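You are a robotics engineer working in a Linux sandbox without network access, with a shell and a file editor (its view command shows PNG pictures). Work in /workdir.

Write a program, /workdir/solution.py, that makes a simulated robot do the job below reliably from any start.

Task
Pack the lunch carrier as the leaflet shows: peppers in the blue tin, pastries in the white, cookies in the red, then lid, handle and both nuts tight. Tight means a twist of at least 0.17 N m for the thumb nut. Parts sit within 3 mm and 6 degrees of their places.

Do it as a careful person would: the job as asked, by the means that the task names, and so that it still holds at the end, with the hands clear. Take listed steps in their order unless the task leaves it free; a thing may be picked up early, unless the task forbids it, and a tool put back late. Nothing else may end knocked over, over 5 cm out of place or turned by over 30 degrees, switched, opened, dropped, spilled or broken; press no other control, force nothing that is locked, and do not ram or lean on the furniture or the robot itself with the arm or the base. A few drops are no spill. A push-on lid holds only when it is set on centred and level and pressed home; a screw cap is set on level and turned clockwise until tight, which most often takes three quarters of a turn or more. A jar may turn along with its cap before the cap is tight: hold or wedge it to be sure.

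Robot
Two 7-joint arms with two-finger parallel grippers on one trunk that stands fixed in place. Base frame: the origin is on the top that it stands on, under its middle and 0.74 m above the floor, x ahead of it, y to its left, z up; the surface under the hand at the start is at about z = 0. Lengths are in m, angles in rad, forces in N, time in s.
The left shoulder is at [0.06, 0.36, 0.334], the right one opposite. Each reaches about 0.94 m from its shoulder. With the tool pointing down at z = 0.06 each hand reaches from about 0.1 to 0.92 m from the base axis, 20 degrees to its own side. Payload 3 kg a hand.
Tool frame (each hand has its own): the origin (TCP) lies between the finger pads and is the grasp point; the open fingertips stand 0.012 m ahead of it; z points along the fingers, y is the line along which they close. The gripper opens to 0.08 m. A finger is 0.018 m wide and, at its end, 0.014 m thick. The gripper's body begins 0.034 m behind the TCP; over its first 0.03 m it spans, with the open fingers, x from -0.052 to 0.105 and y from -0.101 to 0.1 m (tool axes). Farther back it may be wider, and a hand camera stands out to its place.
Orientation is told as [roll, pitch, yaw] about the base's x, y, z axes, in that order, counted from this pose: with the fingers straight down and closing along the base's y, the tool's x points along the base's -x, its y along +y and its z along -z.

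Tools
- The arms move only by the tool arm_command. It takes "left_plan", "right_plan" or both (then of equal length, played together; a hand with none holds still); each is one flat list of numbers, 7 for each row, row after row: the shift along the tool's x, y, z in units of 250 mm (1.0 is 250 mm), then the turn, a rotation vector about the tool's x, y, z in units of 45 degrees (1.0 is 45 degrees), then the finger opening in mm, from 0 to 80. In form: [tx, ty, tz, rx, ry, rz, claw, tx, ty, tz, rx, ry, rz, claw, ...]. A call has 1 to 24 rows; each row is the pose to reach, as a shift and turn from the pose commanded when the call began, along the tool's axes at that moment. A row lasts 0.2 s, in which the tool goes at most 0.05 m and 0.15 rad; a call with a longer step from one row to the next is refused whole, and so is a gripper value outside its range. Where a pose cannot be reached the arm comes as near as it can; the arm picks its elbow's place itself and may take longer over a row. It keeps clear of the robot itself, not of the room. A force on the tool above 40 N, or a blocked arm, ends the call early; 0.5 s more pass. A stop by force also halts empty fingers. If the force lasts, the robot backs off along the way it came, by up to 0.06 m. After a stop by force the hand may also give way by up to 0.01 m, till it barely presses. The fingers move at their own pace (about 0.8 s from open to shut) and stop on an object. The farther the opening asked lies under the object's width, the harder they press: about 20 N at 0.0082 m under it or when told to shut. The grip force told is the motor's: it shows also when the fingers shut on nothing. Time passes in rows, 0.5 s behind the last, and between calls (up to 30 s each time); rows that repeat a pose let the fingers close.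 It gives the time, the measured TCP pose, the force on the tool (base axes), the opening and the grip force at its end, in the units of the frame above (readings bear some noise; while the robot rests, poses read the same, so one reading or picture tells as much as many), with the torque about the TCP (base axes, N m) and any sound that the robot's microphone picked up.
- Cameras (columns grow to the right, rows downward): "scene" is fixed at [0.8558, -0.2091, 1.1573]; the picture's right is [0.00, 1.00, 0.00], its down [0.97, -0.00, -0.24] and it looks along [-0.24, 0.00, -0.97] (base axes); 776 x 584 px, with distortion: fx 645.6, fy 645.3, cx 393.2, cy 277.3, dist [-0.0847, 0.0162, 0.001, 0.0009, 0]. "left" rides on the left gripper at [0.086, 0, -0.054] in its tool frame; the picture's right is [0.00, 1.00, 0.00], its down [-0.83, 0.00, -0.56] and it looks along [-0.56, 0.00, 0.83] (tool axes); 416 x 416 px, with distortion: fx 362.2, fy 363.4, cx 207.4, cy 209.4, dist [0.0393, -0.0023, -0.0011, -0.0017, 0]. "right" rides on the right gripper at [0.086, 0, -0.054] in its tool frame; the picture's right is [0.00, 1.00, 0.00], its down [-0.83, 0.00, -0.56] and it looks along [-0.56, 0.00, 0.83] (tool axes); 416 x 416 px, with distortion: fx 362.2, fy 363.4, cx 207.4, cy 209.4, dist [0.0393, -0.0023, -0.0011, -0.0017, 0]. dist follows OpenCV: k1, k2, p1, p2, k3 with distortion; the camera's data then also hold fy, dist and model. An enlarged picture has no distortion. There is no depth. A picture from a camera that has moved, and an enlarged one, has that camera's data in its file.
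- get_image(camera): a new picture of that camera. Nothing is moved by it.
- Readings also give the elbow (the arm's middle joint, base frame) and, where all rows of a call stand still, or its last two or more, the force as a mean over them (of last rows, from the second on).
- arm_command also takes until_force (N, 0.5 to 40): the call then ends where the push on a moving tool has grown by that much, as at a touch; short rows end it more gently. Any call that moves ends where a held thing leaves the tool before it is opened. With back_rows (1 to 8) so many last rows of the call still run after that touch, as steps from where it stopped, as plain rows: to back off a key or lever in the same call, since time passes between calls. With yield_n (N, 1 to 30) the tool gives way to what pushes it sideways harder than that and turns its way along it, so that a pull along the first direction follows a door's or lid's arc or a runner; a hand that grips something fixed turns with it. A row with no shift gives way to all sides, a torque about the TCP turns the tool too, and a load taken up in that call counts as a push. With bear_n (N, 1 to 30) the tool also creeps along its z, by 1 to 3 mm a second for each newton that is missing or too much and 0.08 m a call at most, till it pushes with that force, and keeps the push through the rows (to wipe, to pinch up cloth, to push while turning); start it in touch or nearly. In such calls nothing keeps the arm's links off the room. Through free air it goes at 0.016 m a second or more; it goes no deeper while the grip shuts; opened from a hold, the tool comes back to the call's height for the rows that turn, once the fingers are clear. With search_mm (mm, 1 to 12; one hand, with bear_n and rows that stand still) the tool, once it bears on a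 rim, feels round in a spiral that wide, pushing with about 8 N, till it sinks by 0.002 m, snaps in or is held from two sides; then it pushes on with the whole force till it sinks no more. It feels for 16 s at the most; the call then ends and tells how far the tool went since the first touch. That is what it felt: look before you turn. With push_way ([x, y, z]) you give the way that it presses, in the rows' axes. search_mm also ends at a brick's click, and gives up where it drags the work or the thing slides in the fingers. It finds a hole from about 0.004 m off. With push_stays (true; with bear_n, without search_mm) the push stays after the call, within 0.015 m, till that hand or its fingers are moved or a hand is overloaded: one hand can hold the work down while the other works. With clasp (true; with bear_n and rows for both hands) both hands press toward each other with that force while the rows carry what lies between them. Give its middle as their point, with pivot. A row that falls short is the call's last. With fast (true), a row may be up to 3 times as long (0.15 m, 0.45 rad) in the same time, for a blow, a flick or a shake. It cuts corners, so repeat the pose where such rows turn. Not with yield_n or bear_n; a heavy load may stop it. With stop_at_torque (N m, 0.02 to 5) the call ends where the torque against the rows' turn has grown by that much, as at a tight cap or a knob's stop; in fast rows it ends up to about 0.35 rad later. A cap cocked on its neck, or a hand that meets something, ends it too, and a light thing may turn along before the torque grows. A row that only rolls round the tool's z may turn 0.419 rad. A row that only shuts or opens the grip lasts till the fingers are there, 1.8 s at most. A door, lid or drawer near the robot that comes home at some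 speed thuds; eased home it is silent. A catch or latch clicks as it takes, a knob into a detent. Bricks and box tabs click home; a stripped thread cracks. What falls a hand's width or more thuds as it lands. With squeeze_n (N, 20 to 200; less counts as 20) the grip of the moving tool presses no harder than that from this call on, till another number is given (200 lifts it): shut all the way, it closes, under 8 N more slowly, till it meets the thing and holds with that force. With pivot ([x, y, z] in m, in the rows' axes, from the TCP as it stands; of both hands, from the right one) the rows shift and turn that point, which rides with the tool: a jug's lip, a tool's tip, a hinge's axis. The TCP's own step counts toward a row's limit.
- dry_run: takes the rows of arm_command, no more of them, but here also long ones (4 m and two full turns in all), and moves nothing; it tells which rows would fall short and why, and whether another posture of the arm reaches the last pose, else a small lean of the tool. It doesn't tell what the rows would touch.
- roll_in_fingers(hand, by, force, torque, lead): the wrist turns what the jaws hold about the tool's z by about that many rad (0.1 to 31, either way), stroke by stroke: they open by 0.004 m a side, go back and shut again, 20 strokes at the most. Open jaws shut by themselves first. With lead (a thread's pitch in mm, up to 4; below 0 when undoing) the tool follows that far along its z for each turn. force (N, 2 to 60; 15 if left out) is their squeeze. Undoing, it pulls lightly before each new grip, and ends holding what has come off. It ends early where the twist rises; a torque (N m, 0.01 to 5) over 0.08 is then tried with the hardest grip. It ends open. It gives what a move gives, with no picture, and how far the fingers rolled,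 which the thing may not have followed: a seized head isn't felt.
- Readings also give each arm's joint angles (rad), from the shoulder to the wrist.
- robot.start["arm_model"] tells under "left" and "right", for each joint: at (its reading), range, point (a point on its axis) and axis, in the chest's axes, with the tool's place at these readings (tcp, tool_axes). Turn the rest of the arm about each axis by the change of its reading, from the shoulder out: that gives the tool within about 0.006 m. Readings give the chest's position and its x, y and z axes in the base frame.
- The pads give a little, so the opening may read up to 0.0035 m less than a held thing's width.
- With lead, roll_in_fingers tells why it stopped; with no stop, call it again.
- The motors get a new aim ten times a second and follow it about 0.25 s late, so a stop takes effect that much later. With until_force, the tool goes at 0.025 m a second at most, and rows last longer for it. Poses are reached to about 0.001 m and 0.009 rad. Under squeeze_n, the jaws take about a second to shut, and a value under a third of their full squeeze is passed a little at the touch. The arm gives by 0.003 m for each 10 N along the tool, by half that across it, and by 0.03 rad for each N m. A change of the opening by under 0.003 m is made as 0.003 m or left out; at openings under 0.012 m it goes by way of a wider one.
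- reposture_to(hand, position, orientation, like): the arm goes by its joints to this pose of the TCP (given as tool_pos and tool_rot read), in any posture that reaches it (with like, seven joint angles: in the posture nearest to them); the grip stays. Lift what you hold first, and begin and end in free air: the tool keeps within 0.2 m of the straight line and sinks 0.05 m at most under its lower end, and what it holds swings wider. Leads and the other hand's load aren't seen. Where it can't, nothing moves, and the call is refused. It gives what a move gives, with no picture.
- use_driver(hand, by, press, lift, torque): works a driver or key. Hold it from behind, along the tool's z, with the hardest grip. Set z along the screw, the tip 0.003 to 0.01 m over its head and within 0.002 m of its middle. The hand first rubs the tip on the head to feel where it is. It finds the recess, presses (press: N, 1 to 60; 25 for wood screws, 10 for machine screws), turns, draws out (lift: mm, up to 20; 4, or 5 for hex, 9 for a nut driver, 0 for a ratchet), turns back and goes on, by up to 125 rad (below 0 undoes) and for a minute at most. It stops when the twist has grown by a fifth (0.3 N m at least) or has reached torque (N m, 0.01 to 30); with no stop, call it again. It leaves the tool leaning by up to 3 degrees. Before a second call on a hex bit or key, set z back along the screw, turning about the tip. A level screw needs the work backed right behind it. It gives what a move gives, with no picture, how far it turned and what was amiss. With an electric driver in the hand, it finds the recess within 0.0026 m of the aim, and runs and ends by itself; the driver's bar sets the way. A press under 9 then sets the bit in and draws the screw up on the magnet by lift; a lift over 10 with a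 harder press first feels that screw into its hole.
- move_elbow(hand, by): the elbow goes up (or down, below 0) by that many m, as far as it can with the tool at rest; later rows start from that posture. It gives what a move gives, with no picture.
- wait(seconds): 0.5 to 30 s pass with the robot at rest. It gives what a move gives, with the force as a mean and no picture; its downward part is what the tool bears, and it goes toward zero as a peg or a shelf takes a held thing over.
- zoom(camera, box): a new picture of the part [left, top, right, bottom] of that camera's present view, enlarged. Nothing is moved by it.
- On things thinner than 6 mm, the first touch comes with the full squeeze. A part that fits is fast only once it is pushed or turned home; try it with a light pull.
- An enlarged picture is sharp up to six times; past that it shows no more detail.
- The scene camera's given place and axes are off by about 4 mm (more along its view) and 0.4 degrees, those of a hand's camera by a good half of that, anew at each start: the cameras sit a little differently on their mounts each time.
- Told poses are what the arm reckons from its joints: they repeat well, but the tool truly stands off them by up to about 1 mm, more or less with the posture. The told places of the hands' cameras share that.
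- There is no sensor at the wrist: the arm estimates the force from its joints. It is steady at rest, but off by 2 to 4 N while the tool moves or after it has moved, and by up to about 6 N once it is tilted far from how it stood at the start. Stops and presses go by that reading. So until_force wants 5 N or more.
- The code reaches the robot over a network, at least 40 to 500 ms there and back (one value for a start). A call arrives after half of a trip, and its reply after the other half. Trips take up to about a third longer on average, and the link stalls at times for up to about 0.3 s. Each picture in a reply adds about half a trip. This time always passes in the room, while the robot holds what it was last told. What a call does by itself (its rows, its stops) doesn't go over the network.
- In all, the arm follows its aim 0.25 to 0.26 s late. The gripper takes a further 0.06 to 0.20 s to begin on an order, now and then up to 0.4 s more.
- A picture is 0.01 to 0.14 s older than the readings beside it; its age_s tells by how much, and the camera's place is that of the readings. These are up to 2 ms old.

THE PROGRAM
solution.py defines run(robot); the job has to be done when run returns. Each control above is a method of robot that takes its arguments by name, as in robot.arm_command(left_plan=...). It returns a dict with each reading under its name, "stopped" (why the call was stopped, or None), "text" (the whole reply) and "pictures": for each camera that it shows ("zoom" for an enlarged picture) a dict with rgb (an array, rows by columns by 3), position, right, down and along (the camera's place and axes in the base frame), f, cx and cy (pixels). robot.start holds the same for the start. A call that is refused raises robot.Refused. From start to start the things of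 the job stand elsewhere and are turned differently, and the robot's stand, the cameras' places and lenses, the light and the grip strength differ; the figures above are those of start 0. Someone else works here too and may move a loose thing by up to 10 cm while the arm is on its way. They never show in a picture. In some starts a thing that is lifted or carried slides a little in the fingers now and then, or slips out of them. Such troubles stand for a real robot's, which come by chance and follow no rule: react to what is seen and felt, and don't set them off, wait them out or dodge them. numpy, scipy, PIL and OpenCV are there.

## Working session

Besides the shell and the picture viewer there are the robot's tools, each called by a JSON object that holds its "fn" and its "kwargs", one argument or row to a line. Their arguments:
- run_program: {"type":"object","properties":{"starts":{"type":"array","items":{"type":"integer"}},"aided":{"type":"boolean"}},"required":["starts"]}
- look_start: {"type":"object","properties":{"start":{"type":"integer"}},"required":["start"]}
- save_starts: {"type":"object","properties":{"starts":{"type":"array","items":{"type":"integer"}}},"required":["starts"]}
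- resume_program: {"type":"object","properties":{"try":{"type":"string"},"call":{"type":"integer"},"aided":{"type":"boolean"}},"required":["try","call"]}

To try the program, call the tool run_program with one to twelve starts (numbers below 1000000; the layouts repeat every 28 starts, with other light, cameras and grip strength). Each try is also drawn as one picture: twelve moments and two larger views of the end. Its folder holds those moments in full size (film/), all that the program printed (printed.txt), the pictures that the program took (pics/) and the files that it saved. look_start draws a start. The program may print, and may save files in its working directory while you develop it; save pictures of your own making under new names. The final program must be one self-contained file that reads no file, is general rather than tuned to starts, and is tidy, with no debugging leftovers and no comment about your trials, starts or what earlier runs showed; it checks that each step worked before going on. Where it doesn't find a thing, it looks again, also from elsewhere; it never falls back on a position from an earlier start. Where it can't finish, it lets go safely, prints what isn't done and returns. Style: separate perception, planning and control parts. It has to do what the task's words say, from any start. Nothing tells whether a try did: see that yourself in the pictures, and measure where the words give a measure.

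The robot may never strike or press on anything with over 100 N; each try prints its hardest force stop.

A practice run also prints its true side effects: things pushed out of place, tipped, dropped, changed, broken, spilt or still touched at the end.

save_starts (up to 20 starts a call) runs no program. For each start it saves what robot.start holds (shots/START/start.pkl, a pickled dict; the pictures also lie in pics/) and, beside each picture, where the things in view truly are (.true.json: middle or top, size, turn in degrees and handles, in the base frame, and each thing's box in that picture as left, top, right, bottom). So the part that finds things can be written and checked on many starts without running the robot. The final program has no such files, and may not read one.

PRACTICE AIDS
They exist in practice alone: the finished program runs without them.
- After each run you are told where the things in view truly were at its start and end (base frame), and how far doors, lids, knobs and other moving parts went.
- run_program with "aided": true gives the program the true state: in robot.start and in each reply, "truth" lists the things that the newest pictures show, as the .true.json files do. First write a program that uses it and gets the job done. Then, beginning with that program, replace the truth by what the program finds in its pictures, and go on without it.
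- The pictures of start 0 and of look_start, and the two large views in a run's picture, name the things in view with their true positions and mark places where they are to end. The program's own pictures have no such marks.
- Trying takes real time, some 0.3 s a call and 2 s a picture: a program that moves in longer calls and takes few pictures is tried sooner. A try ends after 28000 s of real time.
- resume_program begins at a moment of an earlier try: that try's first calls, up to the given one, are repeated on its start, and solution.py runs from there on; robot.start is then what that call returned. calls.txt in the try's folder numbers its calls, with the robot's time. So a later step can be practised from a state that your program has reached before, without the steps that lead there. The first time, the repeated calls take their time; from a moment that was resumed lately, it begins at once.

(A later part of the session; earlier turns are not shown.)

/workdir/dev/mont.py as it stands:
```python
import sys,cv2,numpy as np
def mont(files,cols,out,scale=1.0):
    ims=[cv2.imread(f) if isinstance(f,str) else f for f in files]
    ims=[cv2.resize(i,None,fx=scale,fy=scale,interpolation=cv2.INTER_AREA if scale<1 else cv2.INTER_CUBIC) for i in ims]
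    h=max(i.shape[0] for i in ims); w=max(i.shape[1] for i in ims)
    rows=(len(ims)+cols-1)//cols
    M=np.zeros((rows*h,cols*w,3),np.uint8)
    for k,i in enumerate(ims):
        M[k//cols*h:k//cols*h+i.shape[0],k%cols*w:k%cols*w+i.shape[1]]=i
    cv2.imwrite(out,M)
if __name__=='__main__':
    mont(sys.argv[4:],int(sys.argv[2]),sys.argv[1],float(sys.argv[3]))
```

{"fn": "run_program", "kwargs": {
  "starts": [106,90,100,102,103,105,107,108,112,87,95,98],
  "aided": true
}}

```text
start 106: the program ran to its end; ended at 1215 s after 700 calls; force stops 1, the hardest at 40 N; side effects: none; picture: runs/037_start106/film.png
truly, at the start (base frame, m): carrier frame middle [0.419, -0.203, 0.082], turned -165.0 degrees; blue food tin middle [0.639, -0.367, 0.036], turned 26.0 degrees; white food tin middle [0.633, -0.599, 0.03], turned -52.0 degrees; red food tin middle [0.276, -0.382, 0.018], turned 14.0 degrees; stuffed pepper middle [0.67, -0.052, 0.029], turned -57.0 degrees; stuffed pepper middle [0.655, 0.053, 0.029], turned 22.0 degrees; stuffed pepper middle [0.474, 0.148, 0.029], turned 73.0 degrees; stuffed pepper middle [0.631, 0.243, 0.029], turned -102.0 degrees; coiled pastry middle [0.583, -0.022, 0.019], turned -76.0 degrees; coiled pastry middle [0.567, 0.106, 0.019], turned 164.0 degrees; syrup cookie middle [0.507, -0.036, 0.019], turned -62.0 degrees; syrup cookie middle [0.497, 0.042, 0.019], turned -174.0 degrees; syrup cookie middle [0.545, 0.288, 0.014], turned 57.0 degrees; syrup cookie middle [0.42, 0.209, 0.019], turned 35.0 degrees; carrier lid middle [0.395, -0.592, 0.021], turned 1.0 degrees; thumb nut middle [0.509, 0.225, 0.014], turned -20.0 degrees
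truly, at the end (base frame, m): carrier frame middle [0.419, -0.201, 0.082], turned -168.0 degrees; blue food tin middle [0.42, -0.201, 0.032], turned 12.0 degrees; white food tin middle [0.419, -0.201, 0.076], turned 12.0 degrees; red food tin middle [0.419, -0.2, 0.11], turned 12.0 degrees; carrier lid middle [0.419, -0.2, 0.135], turned -2.0 degrees; carrier handle middle [0.42, -0.201, 0.17], turned -168.0 degrees; thumb nut middle [0.488, -0.186, 0.157], turned 48.0 degrees; thumb nut middle [0.351, -0.216, 0.159], turned 52.0 degrees; tin board middle [0.508, -0.507, 0.004], turned 87.0 degrees; teal t-shirt middle [0.184, -0.661, 0.031], its own corners (two of the hem, then the upper outer ends) [[0.15, -0.633, 0.002], [0.208, -0.644, 0.001], [0.27, -0.629, 0.001], [0.136, -0.698, 0.001]], the middle of its top edge [0.241, -0.676, 0.022], 20% lying open
While packing a handle: a move was stopped: stopped in row 19 (right hand): the force on the tool passed its limit at 40 N (the readings are from after the stop); the commanded pose is now the measured one.
The carrier is packed.
[700 1215] end

start 90: the program ran to its end; ended at 1607 s after 840 calls; force stops 0; side effects: none; picture: runs/037_start90/film.png
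truly, at the start (base frame, m): carrier frame middle [0.54, -0.181, 0.082], turned 83.0 degrees; blue food tin middle [0.511, -0.377, 0.036], turned 151.0 degrees; white food tin middle [0.605, -0.62, 0.03], turned 33.0 degrees; red food tin middle [0.294, -0.333, 0.018], turned 95.0 degrees; stuffed pepper middle [0.644, -0.023, 0.029], turned -102.0 degrees; stuffed pepper middle [0.667, 0.075, 0.029], turned -3.0 degrees; stuffed pepper middle [0.63, 0.136, 0.029], turned 90.0 degrees; stuffed pepper middle [0.615, 0.232, 0.029], turned -92.0 degrees; coiled pastry middle [0.555, -0.015, 0.019], turned 90.0 degrees; coiled pastry middle [0.555, 0.075, 0.019], turned 90.0 degrees; syrup cookie middle [0.478, -0.02, 0.019], turned 90.0 degrees; syrup cookie middle [0.478, 0.058, 0.019], turned 90.0 degrees; syrup cookie middle [0.406, 0.202, 0.019], turned -66.0 degrees; syrup cookie middle [0.476, 0.282, 0.015], turned -51.0 degrees; carrier handle middle [0.408, 0.06, 0.03], turned 90.0 degrees; thumb nut middle [0.635, 0.29, 0.006], turned 58.0 degrees
truly, at the end (base frame, m): carrier frame middle [0.543, -0.18, 0.082], turned 83.0 degrees; blue food tin middle [0.544, -0.18, 0.032], turned -97.0 degrees; white food tin middle [0.543, -0.179, 0.076], turned 83.0 degrees; red food tin middle [0.543, -0.181, 0.11], turned 83.0 degrees; carrier lid middle [0.543, -0.181, 0.135], turned 152.0 degrees; carrier handle middle [0.544, -0.18, 0.17], turned 83.0 degrees; thumb nut middle [0.551, -0.11, 0.158], turned 42.0 degrees; thumb nut middle [0.535, -0.249, 0.158], turned -17.0 degrees; tin board middle [0.505, -0.476, 0.004], turned 89.0 degrees; teal t-shirt middle [0.184, -0.661, 0.031], its own corners (two of the hem, then the upper outer ends) [[0.15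, -0.633, 0.002], [0.208, -0.644, 0.001], [0.27, -0.629, 0.001], [0.136, -0.698, 0.001]], the middle of its top edge [0.241, -0.676, 0.022], 20% lying open
While packing a pastry: the pastry is not held as was thought.
While packing a pastry: the pastry is not held as was thought.
While packing a pastry: the pastry is not in the fingers.
While packing a pastry: the pastry is not held as was thought.
While packing a cookie: the fingers met something on their way down to the cookie.
The carrier is packed.
[840 1606] end

start 100: the program ran to its end; ended at 1043 s after 654 calls; force stops 0; side effects: none; picture: runs/037_start100/film.png
truly, at the start (base frame, m): carrier frame middle [0.463, -0.176, 0.082], turned 97.0 degrees; blue food tin middle [0.537, -0.401, 0.036], turned -6.0 degrees; white food tin middle [0.641, -0.592, 0.03], turned -78.0 degrees; red food tin middle [0.312, -0.38, 0.022], turned -79.0 degrees; stuffed pepper middle [0.642, -0.036, 0.029], turned -163.0 degrees; stuffed pepper middle [0.703, 0.04, 0.02], turned -112.0 degrees; stuffed pepper middle [0.63, 0.136, 0.029], turned 90.0 degrees; stuffed pepper middle [0.627, 0.228, 0.029], turned 138.0 degrees; coiled pastry middle [0.552, 0.001, 0.019], turned 15.0 degrees; coiled pastry middle [0.555, 0.075, 0.019], turned 90.0 degrees; syrup cookie middle [0.478, -0.02, 0.019], turned 90.0 degrees; syrup cookie middle [0.478, 0.058, 0.019], turned 90.0 degrees; syrup cookie middle [0.501, 0.185, 0.019], turned -137.0 degrees; syrup cookie middle [0.428, 0.247, 0.019], turned -26.0 degrees; carrier lid middle [0.485, -0.552, 0.021], turned -12.0 degrees; carrier handle middle [0.408, 0.06, 0.03], turned 90.0 degrees
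truly, at the end (base frame, m): carrier frame middle [0.463, -0.173, 0.082], turned 94.0 degrees; blue food tin middle [0.463, -0.174, 0.032], turned 94.0 degrees; white food tin middle [0.463, -0.174, 0.076], turned -85.0 degrees; red food tin middle [0.464, -0.173, 0.11], turned -86.0 degrees; carrier lid middle [0.464, -0.172, 0.135], turned 22.0 degrees; carrier handle middle [0.464, -0.172, 0.17], turned 94.0 degrees; thumb nut middle [0.468, -0.243, 0.158], turned 117.0 degrees; thumb nut middle [0.458, -0.104, 0.158], turned 63.0 degrees; tin board middle [0.505, -0.472, 0.004], turned 91.0 degrees; teal t-shirt middle [0.184, -0.661, 0.031], its own corners (two of the hem, then the upper outer ends) [[0.15, -0.633, 0.002], [0.208, -0.644, 0.001], [0.27, -0.629, 0.001], [0.136, -0.698, 0.001]], the middle of its top edge [0.241, -0.676, 0.022], 20% lying open
The carrier is packed.
[654 1043] end

start 102: the program ran to its end; ended at 748 s after 242 calls; force stops 0; side effects: none; picture: runs/037_start102/film.png
truly, at the start (base frame, m): carrier frame middle [0.433, -0.183, 0.082], turned 177.0 degrees; blue food tin middle [0.599, -0.328, 0.036], turned -174.0 degrees; white food tin middle [0.635, -0.518, 0.03], turned -130.0 degrees; red food tin middle [0.429, -0.383, 0.026], turned 94.0 degrees; stuffed pepper middle [0.703, -0.007, 0.019], turned -65.0 degrees; stuffed pepper middle [0.665, 0.219, 0.029], turned -41.0 degrees; stuffed pepper middle [0.614, 0.138, 0.029], turned 13.0 degrees; stuffed pepper middle [0.489, 0.139, 0.029], turned -136.0 degrees; coiled pastry middle [0.554, -0.044, 0.019], turned 54.0 degrees; coiled pastry middle [0.555, 0.075, 0.019], turned 90.0 degrees; syrup cookie middle [0.478, -0.02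, 0.019], turned 90.0 degrees; syrup cookie middle [0.456, 0.038, 0.019], turned 89.0 degrees; syrup cookie middle [0.53, 0.28, 0.015], turned -132.0 degrees; syrup cookie middle [0.606, 0.289, 0.011], turned 58.0 degrees; carrier lid middle [0.395, -0.63, 0.021], turned 129.0 degrees; carrier handle middle [0.408, 0.06, 0.03], turned 90.0 degrees
truly, at the end (base frame, m): carrier frame middle [0.433, -0.183, 0.082], turned 177.0 degrees; blue food tin middle [0.433, -0.183, 0.032], turned 177.0 degrees; white food tin middle [0.635, -0.518, 0.03], turned -130.0 degrees; red food tin middle [0.429, -0.383, 0.026], turned 94.0 degrees; stuffed pepper middle [0.703, -0.007, 0.019], turned -65.0 degrees; stuffed pepper middle [0.414, -0.161, 0.031], turned -90.0 degrees; stuffed pepper middle [0.409, -0.205, 0.031], turned 54.0 degrees; stuffed pepper middle [0.457, -0.162, 0.031], turned -155.0 degrees; coiled pastry middle [0.554, -0.044, 0.019], turned 54.0 degrees; coiled pastry middle [0.555, 0.075, 0.019], turned 90.0 degrees; syrup cookie middle [0.478, -0.02, 0.019], turned 90.0 degrees; syrup cookie middle [0.456, 0.038, 0.019], turned 90.0 degrees; syrup cookie middle [0.53, 0.281, 0.015], turned -132.0 degrees; syrup cookie middle [0.606, 0.289, 0.011], turned 58.0 degrees; carrier lid middle [0.395, -0.63, 0.021], turned 129.0 degrees; carrier handle middle [0.408, 0.06, 0.03], turned 90.0 degrees
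While packing a pepper: the pepper does not sit in its place.
While packing a pepper: there is no room for the hand at the pepper.
While packing a pepper: there is no room for the hand at the pepper.
While packing a pepper: there is no room for the hand at the pepper.
While packing a pepper: there is no room for the hand at the pepper.
While packing a pepper: there is no room for the hand at the pepper.
While packing a pepper: there is no room for the hand at the pepper.
Not done: packing a pepper, packing a pepper, packing a white tin, packing a pastry, packing a pastry, packing a red tin, packing a cookie, packing a cookie, packing a cookie, packing a cookie, packing a lid, packing a handle, packing a nut, packing a nut, running the second nut down, tightening the first nut, tightening the second nut.
[242 747] end

start 103: the program ran to its end; ended at 1106 s after 669 calls; force stops 0; side effects: none; picture: runs/037_start103/film.png
truly, at the start (base frame, m): carrier frame middle [0.458, -0.191, 0.082], turned -84.0 degrees; blue food tin middle [0.65, -0.355, 0.036], turned 73.0 degrees; white food tin middle [0.639, -0.589, 0.03], turned 29.0 degrees; red food tin middle [0.386, -0.397, 0.026], turned 150.0 degrees; stuffed pepper middle [0.63, -0.02, 0.029], turned 90.0 degrees; stuffed pepper middle [0.701, 0.034, 0.019], turned 88.0 degrees; stuffed pepper middle [0.63, 0.136, 0.029], turned 90.0 degrees; stuffed pepper middle [0.611, 0.204, 0.029], turned -122.0 degrees; coiled pastry middle [0.555, -0.015, 0.019], turned 90.0 degrees; coiled pastry middle [0.557, 0.108, 0.019], turned 113.0 degrees; syrup cookie middle [0.49, -0.033, 0.019], turned -124.0 degrees; syrup cookie middle [0.478, 0.058, 0.019], turned 90.0 degrees; syrup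 cookie middle [0.447, 0.208, 0.019], turned -154.0 degrees; syrup cookie middle [0.531, 0.289, 0.011], turned -7.0 degrees; carrier lid middle [0.396, -0.612, 0.021], turned 50.0 degrees; carrier handle middle [0.408, 0.06, 0.03], turned 90.0 degrees
truly, at the end (base frame, m): carrier frame middle [0.458, -0.19, 0.082], turned -86.0 degrees; blue food tin middle [0.459, -0.19, 0.032], turned 94.0 degrees; white food tin middle [0.458, -0.189, 0.076], turned 94.0 degrees; red food tin middle [0.459, -0.189, 0.11], turned -86.0 degrees; carrier lid middle [0.459, -0.188, 0.135], turned 115.0 degrees; carrier handle middle [0.459, -0.189, 0.17], turned 94.0 degrees; thumb nut middle [0.453, -0.12, 0.158], turned 132.0 degrees; thumb nut middle [0.463, -0.259, 0.158], turned -81.0 degrees; tin board middle [0.52, -0.475, 0.004], turned 90.0 degrees; teal t-shirt middle [0.184, -0.661, 0.031], its own corners (two of the hem, then the upper outer ends) [[0.15, -0.633, 0.002], [0.208, -0.644, 0.001], [0.27, -0.629, 0.001], [0.136, -0.698, 0.001]], the middle of its top edge [0.241, -0.676, 0.022], 20% lying open
The carrier is packed.
[669 1106] end

start 105: the program ran to its end; ended at 1398 s after 830 calls; force stops 0; side effects: none; picture: runs/037_start105/film.png
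truly, at the start (base frame, m): carrier frame middle [0.534, -0.181, 0.082], turned -13.0 degrees; blue food tin middle [0.613, -0.401, 0.036], turned 178.0 degrees; white food tin middle [0.642, -0.615, 0.03], turned -111.0 degrees; red food tin middle [0.356, -0.393, 0.024], turned 161.0 degrees; stuffed pepper middle [0.662, -0.059, 0.029], turned 123.0 degrees; stuffed pepper middle [0.63, 0.058, 0.029], turned 90.0 degrees; stuffed pepper middle [0.63, 0.136, 0.029], turned 90.0 degrees; stuffed pepper middle [0.535, 0.31, 0.019], turned 4.0 degrees; coiled pastry middle [0.546, -0.04, 0.019], turned -166.0 degrees; coiled pastry middle [0.557, 0.098, 0.019], turned -92.0 degrees; syrup cookie middle [0.478, -0.02, 0.019], turned 90.0 degrees; syrup cookie middle [0.542, 0.03, 0.019], turned 85.0 degrees; syrup cookie middle [0.488, 0.104, 0.019], turned 30.0 degrees; syrup cookie middle [0.478, 0.214, 0.019], turned 90.0 degrees; carrier lid middle [0.417, -0.617, 0.021], turned 49.0 degrees; carrier handle middle [0.408, 0.06, 0.03], turned 90.0 degrees
truly, at the end (base frame, m): carrier frame middle [0.532, -0.18, 0.082], turned -16.0 degrees; blue food tin middle [0.532, -0.179, 0.032], turned 164.0 degrees; white food tin middle [0.531, -0.18, 0.076], turned -16.0 degrees; red food tin middle [0.532, -0.18, 0.11], turned 164.0 degrees; carrier lid middle [0.531, -0.18, 0.135], turned 30.0 degrees; carrier handle middle [0.532, -0.179, 0.17], turned 164.0 degrees; thumb nut middle [0.599, -0.198, 0.158], turned 129.0 degrees; thumb nut middle [0.464, -0.161, 0.158], turned -155.0 degrees; tin board middle [0.52, -0.475, 0.004], turned 90.0 degrees; teal t-shirt middle [0.184, -0.661, 0.031], its own corners (two of the hem, then the upper outer ends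) [[0.15, -0.633, 0.002], [0.208, -0.644, 0.001], [0.27, -0.629, 0.001], [0.136, -0.698, 0.001]], the middle of its top edge [0.241, -0.676, 0.022], 20% lying open
While packing a pastry: the pastry does not sit in its place.
While packing a pastry: the pastry is not held as was thought.
While packing a pastry: the pastry is not held as was thought.
While packing a cookie: the carrier is not where it was seen.
The carrier is packed.
[830 1398] end

start 107: the program ran to its end; ended at 1332 s after 747 calls; force stops 0; side effects: hw lunch cookie0 broken; picture: runs/037_start107/film.png
truly, at the start (base frame, m): carrier frame middle [0.529, -0.185, 0.082], turned -2.0 degrees; blue food tin middle [0.614, -0.406, 0.036], turned 83.0 degrees; white food tin middle [0.611, -0.602, 0.03], turned 133.0 degrees; red food tin middle [0.407, -0.379, 0.026], turned 120.0 degrees; stuffed pepper middle [0.666, -0.024, 0.029], turned -122.0 degrees; stuffed pepper middle [0.655, 0.054, 0.029], turned 30.0 degrees; stuffed pepper middle [0.466, 0.284, 0.022], turned -96.0 degrees; stuffed pepper middle [0.547, 0.101, 0.029], turned 20.0 degrees; coiled pastry middle [0.555, -0.015, 0.019], turned 90.0 degrees; coiled pastry middle [0.388, 0.2, 0.019], turned 113.0 degrees; syrup cookie middle [0.488, -0.021, 0.019], turned -80.0 degrees; syrup cookie middle [0.478, 0.058, 0.019], turned 90.0 degrees; syrup cookie middle [0.478, 0.136, 0.019], turned 90.0 degrees; syrup cookie middle [0.526, 0.216, 0.019], turned 55.0 degrees; carrier lid middle [0.393, -0.59, 0.021], turned -12.0 degrees; carrier handle middle [0.416, 0.006, 0.03], turned 95.0 degrees
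truly, at the end (base frame, m): carrier frame middle [0.53, -0.185, 0.082], turned -4.0 degrees; blue food tin middle [0.53, -0.186, 0.032], turned 176.0 degrees; white food tin middle [0.531, -0.185, 0.076], turned 176.0 degrees; red food tin middle [0.53, -0.186, 0.11], turned -4.0 degrees; carrier lid middle [0.53, -0.186, 0.135], turned -31.0 degrees; carrier handle middle [0.531, -0.186, 0.17], turned 176.0 degrees; thumb nut middle [0.6, -0.19, 0.158], turned -145.0 degrees; thumb nut middle [0.46, -0.18, 0.157], turned -95.0 degrees; tin board middle [0.528, -0.488, 0.004], turned 83.0 degrees; teal t-shirt middle [0.184, -0.661, 0.031], its own corners (two of the hem, then the upper outer ends) [[0.15, -0.633, 0.002], [0.208, -0.644, 0.001], [0.27, -0.629, 0.001], [0.136, -0.698, 0.001]], the middle of its top edge [0.241, -0.676, 0.022], 20% lying open
While packing a pastry: the pastry is not held as was thought.
While packing a cookie: the cookie is not held as was thought.
While packing a cookie: there is no room for the hand at the cookie.
While packing a cookie: the cookie is not where it was seen.
The carrier is packed.
[747 1332] end

start 108: the program ran to its end; ended at 1281 s after 764 calls; force stops 0; side effects: none; picture: runs/037_start108/film.png
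truly, at the start (base frame, m): carrier frame middle [0.48, -0.183, 0.082], turned 110.0 degrees; blue food tin middle [0.64, -0.415, 0.036], turned 99.0 degrees; white food tin middle [0.598, -0.61, 0.03], turned 136.0 degrees; red food tin middle [0.394, -0.404, 0.026], turned 25.0 degrees; stuffed pepper middle [0.645, -0.099, 0.019], turned 22.0 degrees; stuffed pepper middle [0.654, 0.051, 0.029], turned -134.0 degrees; stuffed pepper middle [0.63, 0.136, 0.029], turned 90.0 degrees; stuffed pepper middle [0.63, 0.214, 0.029], turned 90.0 degrees; coiled pastry middle [0.548, -0.035, 0.019], turned -166.0 degrees; coiled pastry middle [0.535, 0.132, 0.019], turned -171.0 degrees; syrup cookie middle [0.478, -0.02, 0.019], turned 90.0 degrees; syrup cookie middle [0.478, 0.058, 0.019], turned 90.0 degrees; syrup cookie middle [0.463, 0.162, 0.019], turned -150.0 degrees; syrup cookie middle [0.532, 0.283, 0.015], turned 51.0 degrees; carrier lid middle [0.399, -0.595, 0.021], turned -126.0 degrees; carrier handle middle [0.401, 0.034, 0.03], turned -107.0 degrees
truly, at the end (base frame, m): carrier frame middle [0.481, -0.182, 0.082], turned 108.0 degrees; blue food tin middle [0.481, -0.183, 0.032], turned 108.0 degrees; white food tin middle [0.481, -0.183, 0.076], turned 108.0 degrees; red food tin middle [0.482, -0.182, 0.11], turned 108.0 degrees; carrier lid middle [0.482, -0.182, 0.135], turned -19.0 degrees; carrier handle middle [0.482, -0.182, 0.17], turned -72.0 degrees; thumb nut middle [0.459, -0.116, 0.158], turned -53.0 degrees; thumb nut middle [0.503, -0.249, 0.157], turned 108.0 degrees; tin board middle [0.509, -0.508, 0.004], turned 88.0 degrees; teal t-shirt middle [0.184, -0.661, 0.031], its own corners (two of the hem, then the upper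 outer ends) [[0.15, -0.633, 0.002], [0.208, -0.644, 0.001], [0.27, -0.629, 0.001], [0.136, -0.698, 0.001]], the middle of its top edge [0.241, -0.676, 0.022], 20% lying open
While packing a pastry: the pastry is not held as was thought.
While packing a red tin: the red tin is not held as was thought.
While packing a red tin: the red tin is not in the fingers.
The carrier is packed.
[764 1281] end

start 112: the program ran to its end; ended at 1480 s after 843 calls; force stops 0; side effects: none; picture: runs/037_start112/film.png
truly, at the start (base frame, m): carrier frame middle [0.47, -0.183, 0.082], turned 16.0 degrees; blue food tin middle [0.604, -0.414, 0.036], turned 4.0 degrees; white food tin middle [0.617, -0.621, 0.03], turned 69.0 degrees; red food tin middle [0.377, -0.409, 0.026], turned 169.0 degrees; stuffed pepper middle [0.638, -0.098, 0.019], turned 173.0 degrees; stuffed pepper middle [0.564, -0.059, 0.029], turned 96.0 degrees; stuffed pepper middle [0.562, 0.189, 0.029], turned -83.0 degrees; stuffed pepper middle [0.544, 0.296, 0.019], turned 3.0 degrees; coiled pastry middle [0.565, 0.056, 0.019], turned 19.0 degrees; coiled pastry middle [0.397, 0.249, 0.019], turned -128.0 degrees; syrup cookie middle [0.48, -0.044, 0.019], turned 160.0 degrees; syrup cookie middle [0.479, 0.059, 0.019], turned 91.0 degrees; syrup cookie middle [0.494, 0.151, 0.019], turned 100.0 degrees; syrup cookie middle [0.477, 0.257, 0.019], turned -14.0 degrees; carrier lid middle [0.398, -0.55, 0.021], turned -179.0 degrees; carrier handle middle [0.409, 0.06, 0.03], turned 91.0 degrees
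truly, at the end (base frame, m): carrier frame middle [0.472, -0.182, 0.082], turned 14.0 degrees; blue food tin middle [0.472, -0.183, 0.032], turned 14.0 degrees; white food tin middle [0.472, -0.183, 0.076], turned -166.0 degrees; red food tin middle [0.473, -0.182, 0.11], turned -165.0 degrees; carrier lid middle [0.473, -0.182, 0.135], turned -179.0 degrees; carrier handle middle [0.473, -0.183, 0.17], turned 14.0 degrees; thumb nut middle [0.404, -0.2, 0.158], turned 118.0 degrees; thumb nut middle [0.54, -0.165, 0.158], turned 123.0 degrees; tin board middle [0.52, -0.475, 0.004], turned 90.0 degrees; teal t-shirt middle [0.184, -0.661, 0.031], its own corners (two of the hem, then the upper outer ends) [[0.15, -0.633, 0.002], [0.208, -0.644, 0.001], [0.27, -0.629, 0.001], [0.136, -0.698, 0.001]], the middle of its top edge [0.241, -0.676, 0.022], 20% lying open
While packing a pastry: the pastry does not sit in its place.
While packing a pastry: there is no room for the hand at the pastry.
While packing a pastry: the fingers met something on their way down to the pastry.
While packing a pastry: the pastry is not where it was seen.
While packing a pastry: the pastry is not in the fingers.
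While packing a pastry: the pastry is not in the fingers.
The carrier is packed.
[843 1480] end

start 87: the program ran to its end; ended at 854 s after 338 calls; force stops 0; side effects: none; picture: runs/037_start87/film.png
truly, at the start (base frame, m): carrier frame middle [0.467, -0.189, 0.082], turned 91.0 degrees; blue food tin middle [0.641, -0.322, 0.036], turned -37.0 degrees; white food tin middle [0.595, -0.578, 0.03], turned 92.0 degrees; red food tin middle [0.371, -0.448, 0.026], turned -174.0 degrees; stuffed pepper middle [0.649, -0.035, 0.029], turned 99.0 degrees; stuffed pepper middle [0.63, 0.058, 0.029], turned 90.0 degrees; stuffed pepper middle [0.55, 0.288, 0.021], turned 31.0 degrees; stuffed pepper middle [0.641, 0.303, 0.019], turned -2.0 degrees; coiled pastry middle [0.55, -0.032, 0.019], turned -127.0 degrees; coiled pastry middle [0.571, 0.112, 0.019], turned 176.0 degrees; syrup cookie middle [0.465, -0.01, 0.019], turned -126.0 degrees; syrup cookie middle [0.478, 0.058, 0.019], turned 90.0 degrees; syrup cookie middle [0.537, 0.213, 0.019], turned -69.0 degrees; syrup cookie middle [0.451, 0.263, 0.019], turned -128.0 degrees; carrier lid middle [0.445, -0.583, 0.021], turned 92.0 degrees; carrier handle middle [0.408, 0.06, 0.03], turned 90.0 degrees
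truly, at the end (base frame, m): carrier frame middle [0.468, -0.189, 0.082], turned 91.0 degrees; blue food tin middle [0.468, -0.189, 0.032], turned 91.0 degrees; white food tin middle [0.468, -0.188, 0.076], turned 90.0 degrees; red food tin middle [0.371, -0.448, 0.026], turned -174.0 degrees; coiled pastry middle [0.464, -0.161, 0.071], turned -126.0 degrees; coiled pastry middle [0.571, 0.112, 0.019], turned 176.0 degrees; syrup cookie middle [0.465, -0.01, 0.019], turned -126.0 degrees; syrup cookie middle [0.478, 0.058, 0.019], turned 90.0 degrees; syrup cookie middle [0.537, 0.213, 0.019], turned -69.0 degrees; syrup cookie middle [0.451, 0.263, 0.019], turned -128.0 degrees; carrier lid middle [0.445, -0.583, 0.021], turned 92.0 degrees; carrier handle middle [0.408, 0.06, 0.03], turned 90.0 degrees; thumb nut middle [0.633, 0.149, 0.014], turned 79.0 degrees; thumb nut middle [0.425, 0.206, 0.014], turned -174.0 degrees; tin board middle [0.517, -0.487, 0.004], turned 92.0 degrees; teal t-shirt middle [0.184, -0.661, 0.031], its own corners (two of the hem, then the upper outer ends) [[0.15, -0.633, 0.002], [0.208, -0.644, 0.001], [0.27, -0.629, 0.001], [0.136, -0.698, 0.001]], the middle of its top edge [0.241, -0.676, 0.022], 20% lying open
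While packing a pastry: the pastry is not held as was thought.
While packing a pastry: the pastry does not sit in its place.
While packing a pastry: there is no room for the hand at the pastry.
While packing a pastry: there is no room for the hand at the pastry.
While packing a pastry: there is no room for the hand at the pastry.
While packing a pastry: there is no room for the hand at the pastry.
While packing a pastry: there is no room for the hand at the pastry.
Not done: packing a pastry, packing a pastry, packing a red tin, packing a cookie, packing a cookie, packing a cookie, packing a cookie, packing a lid, packing a handle, packing a nut, packing a nut, running the second nut down, tightening the first nut, tightening the second nut.
[338 854] end

start 95: the program ran to its end; ended at 1274 s after 797 calls; force stops 0; side effects: none; picture: runs/037_start95/film.png
truly, at the start (base frame, m): carrier frame middle [0.476, -0.166, 0.082], turned 89.0 degrees; blue food tin middle [0.632, -0.401, 0.036], turned 22.0 degrees; white food tin middle [0.592, -0.575, 0.03], turned 88.0 degrees; red food tin middle [0.323, -0.305, 0.019], turned -97.0 degrees; stuffed pepper middle [0.63, -0.02, 0.029], turned 90.0 degrees; stuffed pepper middle [0.63, 0.058, 0.029], turned 90.0 degrees; stuffed pepper middle [0.625, 0.307, 0.019], turned 6.0 degrees; stuffed pepper middle [0.418, 0.283, 0.023], turned -28.0 degrees; coiled pastry middle [0.548, -0.023, 0.019], turned 175.0 degrees; coiled pastry middle [0.555, 0.075, 0.019], turned 90.0 degrees; syrup cookie middle [0.478, 0.058, 0.019], turned 90.0 degrees; syrup cookie middle [0.56, 0.279, 0.015], turned -124.0 degrees; syrup cookie middle [0.411, 0.201, 0.019], turned 3.0 degrees; carrier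 lid middle [0.427, -0.609, 0.021], turned 39.0 degrees; carrier handle middle [0.408, 0.06, 0.03], turned 90.0 degrees; thumb nut middle [0.636, 0.133, 0.014], turned 135.0 degrees
truly, at the end (base frame, m): carrier frame middle [0.475, -0.171, 0.082], turned 86.0 degrees; blue food tin middle [0.474, -0.171, 0.032], turned 86.0 degrees; white food tin middle [0.475, -0.17, 0.076], turned 86.0 degrees; red food tin middle [0.474, -0.171, 0.11], turned -95.0 degrees; carrier lid middle [0.474, -0.17, 0.135], turned 95.0 degrees; carrier handle middle [0.474, -0.171, 0.17], turned 86.0 degrees; thumb nut middle [0.48, -0.101, 0.157], turned 9.0 degrees; thumb nut middle [0.469, -0.241, 0.16], turned 148.0 degrees; tin board middle [0.521, -0.479, 0.004], turned 88.0 degrees; teal t-shirt middle [0.184, -0.661, 0.031], its own corners (two of the hem, then the upper outer ends) [[0.15, -0.633, 0.002], [0.208, -0.644, 0.001], [0.27, -0.629, 0.001], [0.136, -0.698, 0.001]], the middle of its top edge [0.241, -0.676, 0.022], 20% lying open
While packing a red tin: the red tin is not held as was thought.
While tightening the first nut: the nut does not sit in its place.
The carrier is packed.
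[797 1274] end

start 98: the program ran to its end; ended at 1447 s after 592 calls; force stops 0; side effects: hw lunch cookie2 broken; picture: runs/037_start98/film.png
truly, at the start (base frame, m): carrier frame middle [0.503, -0.186, 0.082], turned 78.0 degrees; blue food tin middle [0.588, -0.401, 0.036], turned 95.0 degrees; white food tin middle [0.648, -0.582, 0.03], turned -17.0 degrees; red food tin middle [0.281, -0.318, 0.018], turned -28.0 degrees; stuffed pepper middle [0.63, -0.02, 0.029], turned 90.0 degrees; stuffed pepper middle [0.668, 0.188, 0.029], turned 115.0 degrees; stuffed pepper middle [0.549, 0.308, 0.019], turned -4.0 degrees; stuffed pepper middle [0.618, 0.297, 0.019], turned 176.0 degrees; coiled pastry middle [0.564, -0.001, 0.019], turned 81.0 degrees; coiled pastry middle [0.58, 0.133, 0.019], turned -31.0 degrees; syrup cookie middle [0.461, -0.018, 0.019], turned -26.0 degrees; syrup cookie middle [0.478, 0.058, 0.019], turned 90.0 degrees; syrup cookie middle [0.402, 0.183, 0.019], turned -135.0 degrees; syrup cookie middle [0.455, 0.263, 0.019], turned -55.0 degrees; carrier lid middle [0.444, -0.611, 0.021], turned 171.0 degrees; carrier handle middle [0.408, 0.06, 0.03], turned 90.0 degrees
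truly, at the end (base frame, m): carrier frame middle [0.503, -0.186, 0.082], turned 78.0 degrees; blue food tin middle [0.504, -0.187, 0.032], turned 78.0 degrees; white food tin middle [0.504, -0.186, 0.076], turned 78.0 degrees; red food tin middle [0.503, -0.187, 0.11], turned 78.0 degrees; syrup cookie middle [0.485, -0.159, 0.109], turned -83.0 degrees; syrup cookie middle [0.521, -0.213, 0.109], turned -57.0 degrees; syrup cookie middle [-14.1, 18.6, -60.729], turned -113.0 degrees; syrup cookie middle [0.455, 0.263, 0.019], turned -55.0 degrees; carrier lid middle [0.444, -0.611, 0.021], turned 171.0 degrees; carrier handle middle [0.408, 0.06, 0.03], turned 90.0 degrees; thumb nut middle [0.648, 0.114, 0.014], turned 156.0 degrees; thumb nut middle [0.492, 0.205, 0.014], turned -93.0 degrees; tin board middle [0.522, -0.5, 0.004], turned 95.0 degrees; teal t-shirt middle [0.184, -0.661, 0.031], its own corners (two of the hem, then the upper outer ends) [[0.15, -0.633, 0.002], [0.208, -0.644, 0.001], [0.27, -0.629, 0.001], [0.136, -0.698, 0.001]], the middle of its top edge [0.241, -0.676, 0.022], 20% lying open
While packing a pastry: the pastry is not held as was thought.
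While packing a pastry: the pastry is not held as was thought.
While packing a red tin: the red tin is not in the fingers.
While packing a cookie: the cookie met something on its way into the red tin.
While packing a cookie: the cookie is not in the fingers.
While packing a cookie: there is no room for the hand at the cookie.
While packing a cookie: the cookie is not where it was seen.
While packing a cookie: there is no room for the hand at the cookie.
While packing a cookie: there is no room for the hand at the cookie.
While packing a cookie: there is no room for the hand at the cookie.
While packing a cookie: there is no room for the hand at the cookie.
Not done: packing a cookie, packing a cookie, packing a lid, packing a handle, packing a nut, packing a nut, running the second nut down, tightening the first nut, tightening the second nut.
[592 1446] end
```

```bash
cd /workdir; for s in 90 105 87 98; do echo "== $s"; grep -n -B7 -m2 "MISHAP.*pastry" runs/037_start$s/log.txt | cut -c1-250; done
```

```text
== 90
238-[ 163  344.8]     arm {'left_plan': 6} l [ 546.6 -154.5  209.1] h-96.3 F[ 0.4  0.8 -1.2] Tz0.1 w43.2/5.7  
239-[ 165  344.8] gauge left  white tin
240-[ 165  344.8]  fit039 gauge | pastry p=[ 547.16 -153.74  176.7 ] yaw=-96.4 tilt=1.6 q=0.45 d=[-0.12 -1.28 -3.28] r=[ 1.41 -0.45  0.02] | white tin p=[ 541.46 -181.95   54.2 ] yaw=84.1 tilt=0.0 q=0.70 d=[-2.75 -1.73  0.  ] r=[-0.    0.    0.53] sl
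241-[ 165  344.8] gauge -> load in tool [-2.35  0.08 32.33] nominal [ 4.77  0.   21.62] rot [0.32 1.97 0.06] cpu 1.0
242-[ 166  350.8]     arm {'left_plan': 5, 'until_force': 6.0} l [ 543.7 -153.9  133.1] h-95.8 F[ 0.6 -0.6 -0.8] Tz0.15 w43.2/5.4  
243-[ 168  350.8] gauge left  white tin
244-[ 168  350.8]  fit040 gauge | pastry p=[ 543.92 -155.33  100.5 ] yaw=-95.8 tilt=1.5 q=0.40 d=[-0.09 -0.99 -0.19] r=[-1.36 -0.06  0.01] | white tin p=[ 541.19 -181.9    54.2 ] yaw=84.2 tilt=0.0 q=0.68 d=[-0.26  0.05  0.  ] r=[0.   0.   0.13] slips
245:[ 168  350.8] MISHAP in gauge the pastry is not held as was thought
--
282-[ 185  375.8] seek 
283-[ 186  396.8]     arm {'left_plan': 12} l [408.4  46.  363.6] h-60.0 F[ 1.6 -0.3 -1.5] Tz0.09 w63.1/0.1  
284-[ 187  400.0]     arm {'right_plan': 12} r [ 527.2 -238.6  272.3] h80.0 F[-0.6 -0.2  1.1] Tz0.13 w20.9/0.1  
285-[ 189  403.9]     arm {'right_plan': 12} r [ 623.2 -183.3  272.4] h160.4 F[0.1 0.8 0.9] Tz0.0 w20.9/0.0  
286-[ 190  403.9] confirm pastry 
287-[ 190  403.9]  fit042 fit_placed | pastry p=[ 547.8  -156.62   56.24] yaw=-95.8 tilt=1.5 q=0.16 d=[ 5.11 -2.67 -3.96] r=[ 1.39 -0.68 -0.01] | white tin p=[ 541.59 -182.59   54.2 ] yaw=84.3 tilt=0.0 q=0.71 d=[ 1.83 -0.83  0.  ] r=[-0.    0.    0.1
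288-[ 190  403.9]  fit043 fit_placed | pastry p=[ 549.45 -157.58   60.18] yaw=-95.8 tilt=0.0 q=0.15 d=[ 6.89 -3.38 -0.01] r=[ 0.  0. -0.] | white tin p=[ 541.53 -182.57   54.2 ] yaw=84.3 tilt=0.0 q=0.71 d=[ 1.77 -0.81  0.  ] r=[-0.    0.    0.14] sli
289:[ 190  403.9] MISHAP in confirm the pastry does not sit in its place
== 105
280-[ 193  348.5]     arm {'left_plan': 3, 'until_force': 6.0} l [ 517.5 -175.    86.2] h-13.8 F[ 2.  -1.2  0.2] Tz0.28 w43.6/1.6  
281-[ 194  349.5]     arm {'left_plan': 1} l [ 517.6 -175.    86.2] h-13.8 F[ 2.  -1.   0.4] Tz0.28 w52.5/0.0  
282-[ 195  350.7]     arm {'left_plan': 3} l [ 517.8 -174.9  218.8] h-13.8 F[ 0.4 -1.6 -0.1] Tz-0.06 w52.5/0.0  
283-[ 197  353.5]     arm {'left_plan': 10} l [ 505.8 -157.5  208.5] h-89.0 F[-0.4 -1.5 -0.9] Tz0.19 w52.5/0.0  
284-[ 198  353.5] confirm pastry 
285-[ 198  353.5]  fit046 fit_placed | pastry p=[ 506.01 -171.82   58.11] yaw=-13.4 tilt=11.8 q=0.65 d=[-0.4  -0.14 -2.31] r=[11.77 -0.6   0.  ] | white tin p=[ 532.39 -181.15   54.2 ] yaw=166.4 tilt=0.0 q=0.73 d=[-0.85 -0.86  0.  ] r=[ 0.    0.   -0
286-[ 198  353.5]  fit047 fit_placed | pastry p=[ 505.63 -171.86   60.08] yaw=-13.4 tilt=0.0 q=0.48 d=[-0.66  1.99 -0.12] r=[ 0. -0. -0.] | white tin p=[ 532.38 -181.21   54.2 ] yaw=166.4 tilt=0.0 q=0.73 d=[-0.86 -0.92  0.  ] r=[ 0.    0.   -0.14] sl
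287:[ 198  353.5] MISHAP in confirm the pastry does not sit in its place
--
344-[ 234  446.0]     arm {'left_plan': 8} l [ 555.2 -185.8  202.9] h166.7 F[-1.5  0.4 -0.7] Tz-0.02 w43.2/4.3  
345-[ 236  446.0] gauge left  white tin
346-[ 236  446.0]  fit052 gauge | pastry p=[ 558.48 -186.34  176.77] yaw=166.5 tilt=4.4 q=0.50 d=[-0.37  0.08 -1.41] r=[ 1.84  3.61 -0.16] | white tin p=[ 533.4  -181.19   54.2 ] yaw=166.6 tilt=0.0 q=0.72 d=[ 0.16 -0.94  0.  ] r=[-0.   -0.   -0.04] s
347-[ 236  446.0] gauge -> load in tool [-1.63 -0.13 26.29] nominal [ 4.77  0.   21.62] rot [ 1.01 -8.97  0.36] cpu 1.0
348-[ 237  451.5]     arm {'left_plan': 6, 'until_force': 6.0} l [ 554.3 -186.6  127.3] h167.1 F[ 0.2 -0.3 -0.3] Tz0.11 w43.2/4.0  
349-[ 239  451.5] gauge left  white tin
350-[ 239  451.5]  fit053 gauge | pastry p=[ 558.54 -188.23   99.86] yaw=166.7 tilt=1.6 q=0.38 d=[-0.52 -0.02 -1.65] r=[-0.06  1.73  0.09] | white tin p=[ 533.24 -180.86   54.2 ] yaw=166.5 tilt=0.0 q=0.73 d=[-0.15  0.34  0.  ] r=[-0.   -0.   -0.14] s
351:[ 239  451.5] MISHAP in gauge the pastry is not held as was thought
== 87
261-[ 179  364.0]     arm {'left_plan': 6} l [ 466.9 -165.1  206. ] h-89.2 F[ 2.7 -1.2 -2. ] Tz0.14 w43.3/3.4  
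262-[ 181  364.0] gauge left  white tin
263-[ 181  364.0]  fit042 gauge | pastry p=[ 466.61 -162.4   178.4 ] yaw=-89.4 tilt=1.2 q=0.40 d=[-0.01 -0.88 -0.42] r=[ 0.25  1.   -0.08] | white tin p=[ 468.05 -189.74   54.2 ] yaw=90.4 tilt=0.0 q=0.81 d=[ 0.27 -1.02 -0.  ] r=[-0.    0.   -0.22] sl
264-[ 181  364.0] gauge -> load in tool [-0.23 -0.53 27.73] nominal [ 4.77  0.   21.62] rot [1.71 0.21 0.31] cpu 1.1
265-[ 182  370.1]     arm {'left_plan': 5, 'until_force': 6.0} l [ 467.8 -164.4  128.5] h-89.1 F[ 1.  -0.9 -0.7] Tz0.08 w43.3/3.6  
266-[ 184  370.1] gauge left  white tin
267-[ 184  370.1]  fit043 gauge | pastry p=[ 467.98 -163.42   99.55] yaw=-89.4 tilt=1.4 q=0.39 d=[ 0.02 -1.3  -1.33] r=[-1.15  0.25 -0.02] | white tin p=[ 467.93 -189.67   54.2 ] yaw=90.4 tilt=0.0 q=0.73 d=[-0.12  0.08  0.  ] r=[-0.    0.   -0.03] sl
268:[ 184  370.1] MISHAP in gauge the pastry is not held as was thought
--
306-[ 202  417.0]     elbow left [ 1.11 -0.64 -0.27  2.72 -0.14  0.6  -0.1 ]  
307-[ 203  420.4]     arm {'right_plan': 12} r [ 452.3 -244.9  272.3] h79.9 F[ 0.4 -0.2  0.8] Tz-0.14 w20.7/0.0  
308-[ 204  421.8]     elbow right [-0.08 -0.36  0.36  2.6   0.17  0.9  -1.24]  
309-[ 206  425.5]     arm {'right_plan': 12} r [ 548.1 -190.2  272.8] h160.0 F[ 0.5 -1.1 -0.2] Tz0.0 w20.7/0.1  
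310-[ 207  425.5] confirm pastry 
311-[ 207  425.5]  fit045 fit_placed | pastry p=[ 470.01 -165.96   58.3 ] yaw=-89.6 tilt=7.1 q=0.15 d=[ 3.42 -3.69 -1.97] r=[-5.86  3.93 -0.01] | white tin p=[ 468.6  -189.22   54.2 ] yaw=90.4 tilt=0.0 q=0.79 d=[ 1.08 -0.34  0.  ] r=[-0.    0.    0.0
312-[ 207  425.5]  fit046 fit_placed | pastry p=[ 469.56 -166.66   60.17] yaw=-89.6 tilt=0.0 q=0.14 d=[ 2.24 -5.47 -0.03] r=[-0.  0. -0.] | white tin p=[ 468.64 -189.18   54.2 ] yaw=90.4 tilt=0.0 q=0.79 d=[ 1.12 -0.29  0.  ] r=[-0.    0.    0.01] sli
313:[ 207  425.5] MISHAP in confirm the pastry does not sit in its place
== 98
298-[ 206  474.3]     arm {'left_plan': 7} l [ 508.3 -160.3  208. ] h-102.1 F[0.  1.7 0.2] Tz0.06 w42.8/4.1  
299-[ 208  474.3] gauge left  white tin
300-[ 208  474.3]  fit047 gauge | pastry p=[ 508.31 -160.31  174.89] yaw=-102.1 tilt=2.4 q=0.45 d=[-0.43 -1.9  -3.97] r=[ 2.18 -0.41 -0.  ] | white tin p=[ 503.85 -186.74   54.2 ] yaw=78.1 tilt=0.0 q=0.79 d=[ 0.69 -0.85  0.  ] r=[0.   0.   0.13] slip
301-[ 208  474.3] gauge -> load in tool [-4.16  0.01 32.85] nominal [ 4.77  0.   21.62] rot [ 0.01  1.13 -0.03] cpu 0.8
302-[ 209  480.6]     arm {'left_plan': 5, 'until_force': 6.0} l [ 510.2 -158.6  134.4] h-102.1 F[-1.2  0.9  2.6] Tz0.05 w42.8/4.8  
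303-[ 211  480.6] gauge left  white tin
304-[ 211  480.6]  fit048 gauge | pastry p=[ 509.87 -160.27  100.54] yaw=-102.1 tilt=0.3 q=0.42 d=[-0.14 -0.36 -0.77] r=[-0.42  0.43 -0.02] | white tin p=[ 504.03 -186.72   54.2 ] yaw=78.1 tilt=0.0 q=0.73 d=[ 0.18  0.02 -0.  ] r=[0.   0.   0.02] slip
305:[ 211  480.6] MISHAP in gauge the pastry is not held as was thought
--
343-[ 229  508.4] seek 
344-[ 230  531.2]     arm {'left_plan': 12} l [372.3  40.  364.4] h-60.0 F[ 1.3  0.1 -0.5] Tz0.0 w63.0/0.0  
345-[ 231  534.6]     arm {'right_plan': 12} r [ 494.4 -244.8  272.9] h80.2 F[ 0.5  0.4 -0.2] Tz0.06 w20.8/0.0  
346-[ 233  538.6]     arm {'right_plan': 12} r [ 589.7 -189.3  272.8] h160.0 F[-0.3  0.6  0.8] Tz-0.06 w20.8/0.1  
347-[ 234  538.6] confirm pastry 
348-[ 234  538.6]  fit050 fit_placed | pastry p=[ 512.58 -161.25   60.59] yaw=-102.1 tilt=1.8 q=0.16 d=[ 2.9  -1.22  0.39] r=[ 1.75 -0.46 -0.02] | white tin p=[ 504.5  -186.82   54.2 ] yaw=78.0 tilt=0.0 q=0.75 d=[0.7  0.62 0.  ] r=[-0.    0.    0.11]
349-[ 234  538.6]  fit051 fit_placed | pastry p=[ 512.4  -161.67   60.2 ] yaw=-102.1 tilt=0.0 q=0.16 d=[ 2.81 -1.32  0.  ] r=[ 0. -0.  0.] | white tin p=[ 504.51 -186.82   54.2 ] yaw=78.1 tilt=0.0 q=0.75 d=[0.7  0.62 0.  ] r=[-0.    0.    0.11] slips
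350:[ 234  538.6] MISHAP in confirm the pastry does not sit in its place
```

```bash
cd /workdir; grep -n -A14 -m1 "\] pick pastry" runs/037_start90/log.txt | cut -c1-230; python3 dev/mont.py v/p.png 1 0.6 runs/037_start90/fit039_gauge.jpg runs/037_start90/fit040_gauge.jpg; for d in runs/03[57]_*; do echo $d $(grep -A1 "gauge | pastry" $d/log.txt | grep -o "load in tool \[[^]]*\]" | cut -c14- | tr '\n' ' '); done | cut -c1-200
```

```text
229:[ 155  331.5] pick pastry 
230-[ 156  334.6]     arm {'left_plan': 8} l [557.  -26.4  74.1] h-90.0 F[ 2.2 -0.3 -0.2] Tz0.18 w63.1/0.0  
231-[ 157  334.6]  fit037 pick | pastry p=[556.44 -15.06   8.  ] yaw=-90.0 tilt=0.0 q=0.87 d=[0.26 3.12 0.  ] r=[ 0. -0. -0.] slips [[-0.0, -0.0, -1.0]] 
232-[ 158  337.9]     arm {'left_plan': 3, 'until_force': 6.0} l [557.1 -22.5  28.9] h-90.0 F[ 1.   0.3 -0.1] Tz0.24 w63.1/0.1  
233-[ 159  339.9]     arm {'left_plan': 1, 'squeeze_n': 20} l [557.  -22.6  28.9] h-90.0 F[ 0.9  0.3 -0.2] Tz0.23 w43.2/4.7 stopped in row 1 (left hand): the held thing left the tool; the commanded pose is now the measured one 
234-[ 160  340.9]     arm {'left_plan': 1, 'squeeze_n': 20} l [557.  -22.6  28.9] h-90.0 F[ 1.1  0.  -0.3] Tz0.22 w43.2/4.7  
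235-[ 161  342.1]     arm {'left_plan': 2} l [557.4 -22.8  53.5] h-90.0 F[ 1.7 -0.9 -1.9] Tz0.11 w43.2/5.6  
236-[ 162  342.1]  fit038 holds | pastry p=[557.45 -20.94  24.37] yaw=-90.0 tilt=0.6 q=0.65 d=[ 0.16 -5.69 -8.22] r=[ 0.31  0.62 -0.05] slips [[-0.6, 1.3, 1.9]] paint 1.00 cpu 0.1
237-[ 162  342.1] pick -> True cpu 0.4
238-[ 163  344.8]     arm {'left_plan': 6} l [ 546.6 -154.5  209.1] h-96.3 F[ 0.4  0.8 -1.2] Tz0.1 w43.2/5.7  
239-[ 165  344.8] gauge left  white tin
240-[ 165  344.8]  fit039 gauge | pastry p=[ 547.16 -153.74  176.7 ] yaw=-96.4 tilt=1.6 q=0.45 d=[-0.12 -1.28 -3.28] r=[ 1.41 -0.45  0.02] | white tin p=[ 541.46 -181.95   54.2 ] yaw=84.1 tilt=0.0 q=0.70 d=[-2.75 -1.73  0.  ] r=[-
241-[ 165  344.8] gauge -> load in tool [-2.35  0.08 32.33] nominal [ 4.77  0.   21.62] rot [0.32 1.97 0.06] cpu 1.0
242-[ 166  350.8]     arm {'left_plan': 5, 'until_force': 6.0} l [ 543.7 -153.9  133.1] h-95.8 F[ 0.6 -0.6 -0.8] Tz0.15 w43.2/5.4  
243-[ 168  350.8] gauge left  white tin
runs/035_start69 [ 3.24 -0.37 23.43] [ 0.23 -0.06 24.72]
runs/035_start70 [ 5. 0.59 21.36] [ 3.32 0.22 23.4 ]
runs/035_start71 [ 1.25 0.08 23.8 ] [ 3.76 1.06 22.03]
runs/035_start73 [ 1.8 0.37 21.4 ] [ 0.53 0.53 24.21]
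runs/035_start76 [ 3.19 0.1 23.06] [ 3.58 -0. 19.35]
runs/035_start78
runs/035_start81 [-0.61 0.01 26.18] [-0.91 -0.48 25.92]
runs/035_start82 [ 3.62 -0.04 21.74] [ 2.01 0.5 21.59]
runs/035_start83 [ 1.6 0.12 21.3 ] [ 0.91 -0.23 24.77]
runs/035_start85 [-0.44 0.02 24.58] [-0.93 0.26 25.44]
runs/035_start86 [ 4.03 0.55 22.8 ] [ 0.76 -0.18 25.29]
runs/035_start93 [ 1.97 0.47 24.7 ] [-0.6 0.67 24.55]
runs/037_start100 [-2.7 0.42 27.06] [-4.38 0.4 27.57] [-2.51 0.32 25.54] [-3.1 0.49 26.4 ]
runs/037_start102
runs/037_start103 [-1.26 0.19 26.87] [-1.57 0.41 26.61] [ 1.93 0.73 21.7 ] [ 1.84 1.01 21.86]
runs/037_start105 [ 7.2 -0.63 23.66] [ 6.73 -0.89 25.4 ] [-1.63 -0.13 26.29] [-0.05 0.41 27.14] [-0.98 -0.01 25.12] [-2.89 0.08 26.3 ]
runs/037_start106 [-4.59 0.09 33.05] [-4.55 0.17 32.04] [-1.02 -0.11 24.94] [-2.16 -0.13 26.91]
runs/037_start107 [ 2.39 -0.68 23.71] [ 3.91 -0.42 23.65] [ 4.33 -0.59 24.61] [-2.17 0.18 26.34] [-3.68 -0.18 27.12]
runs/037_start108 [-1.3 0.43 28.26] [-4.07 0.97 29.22] [-4.16 1.19 28.45] [ 2.48 0.24 22.34] [ 1.48 0.61 24.04]
runs/037_start112 [-1.08 0.36 29.34] [-0.96 0.51 28.93] [-0.52 -0.82 26.21] [-0.43 -0.72 26.24]
runs/037_start87 [-0.23 -0.53 27.73] [-2.56 0.44 28.47] [-4.31 0.59 29.59]
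runs/037_start90 [-2.35 0.08 32.33] [-4.07 0.32 30.91] [-1.3 0.59 25.88] [-2.95 0.59 27.06] [-5.35 -0.9 30.9 ] [-4.18 -1.08 26.75]
runs/037_start95 [-0.26 0.4 26.63] [-2.36 0.42 30.06] [ 2.1 1.05 24.38] [ 1.61 1.63 25.1 ]
runs/037_start98 [-4.16 0.01 32.85] [-3.11 0.06 31. ] [-1.13 -0.2 26.85] [-2.22 -0.12 27.01] [-2.23 -0.13 25.7 ] [-4.03 0.18 26.4 ]
```

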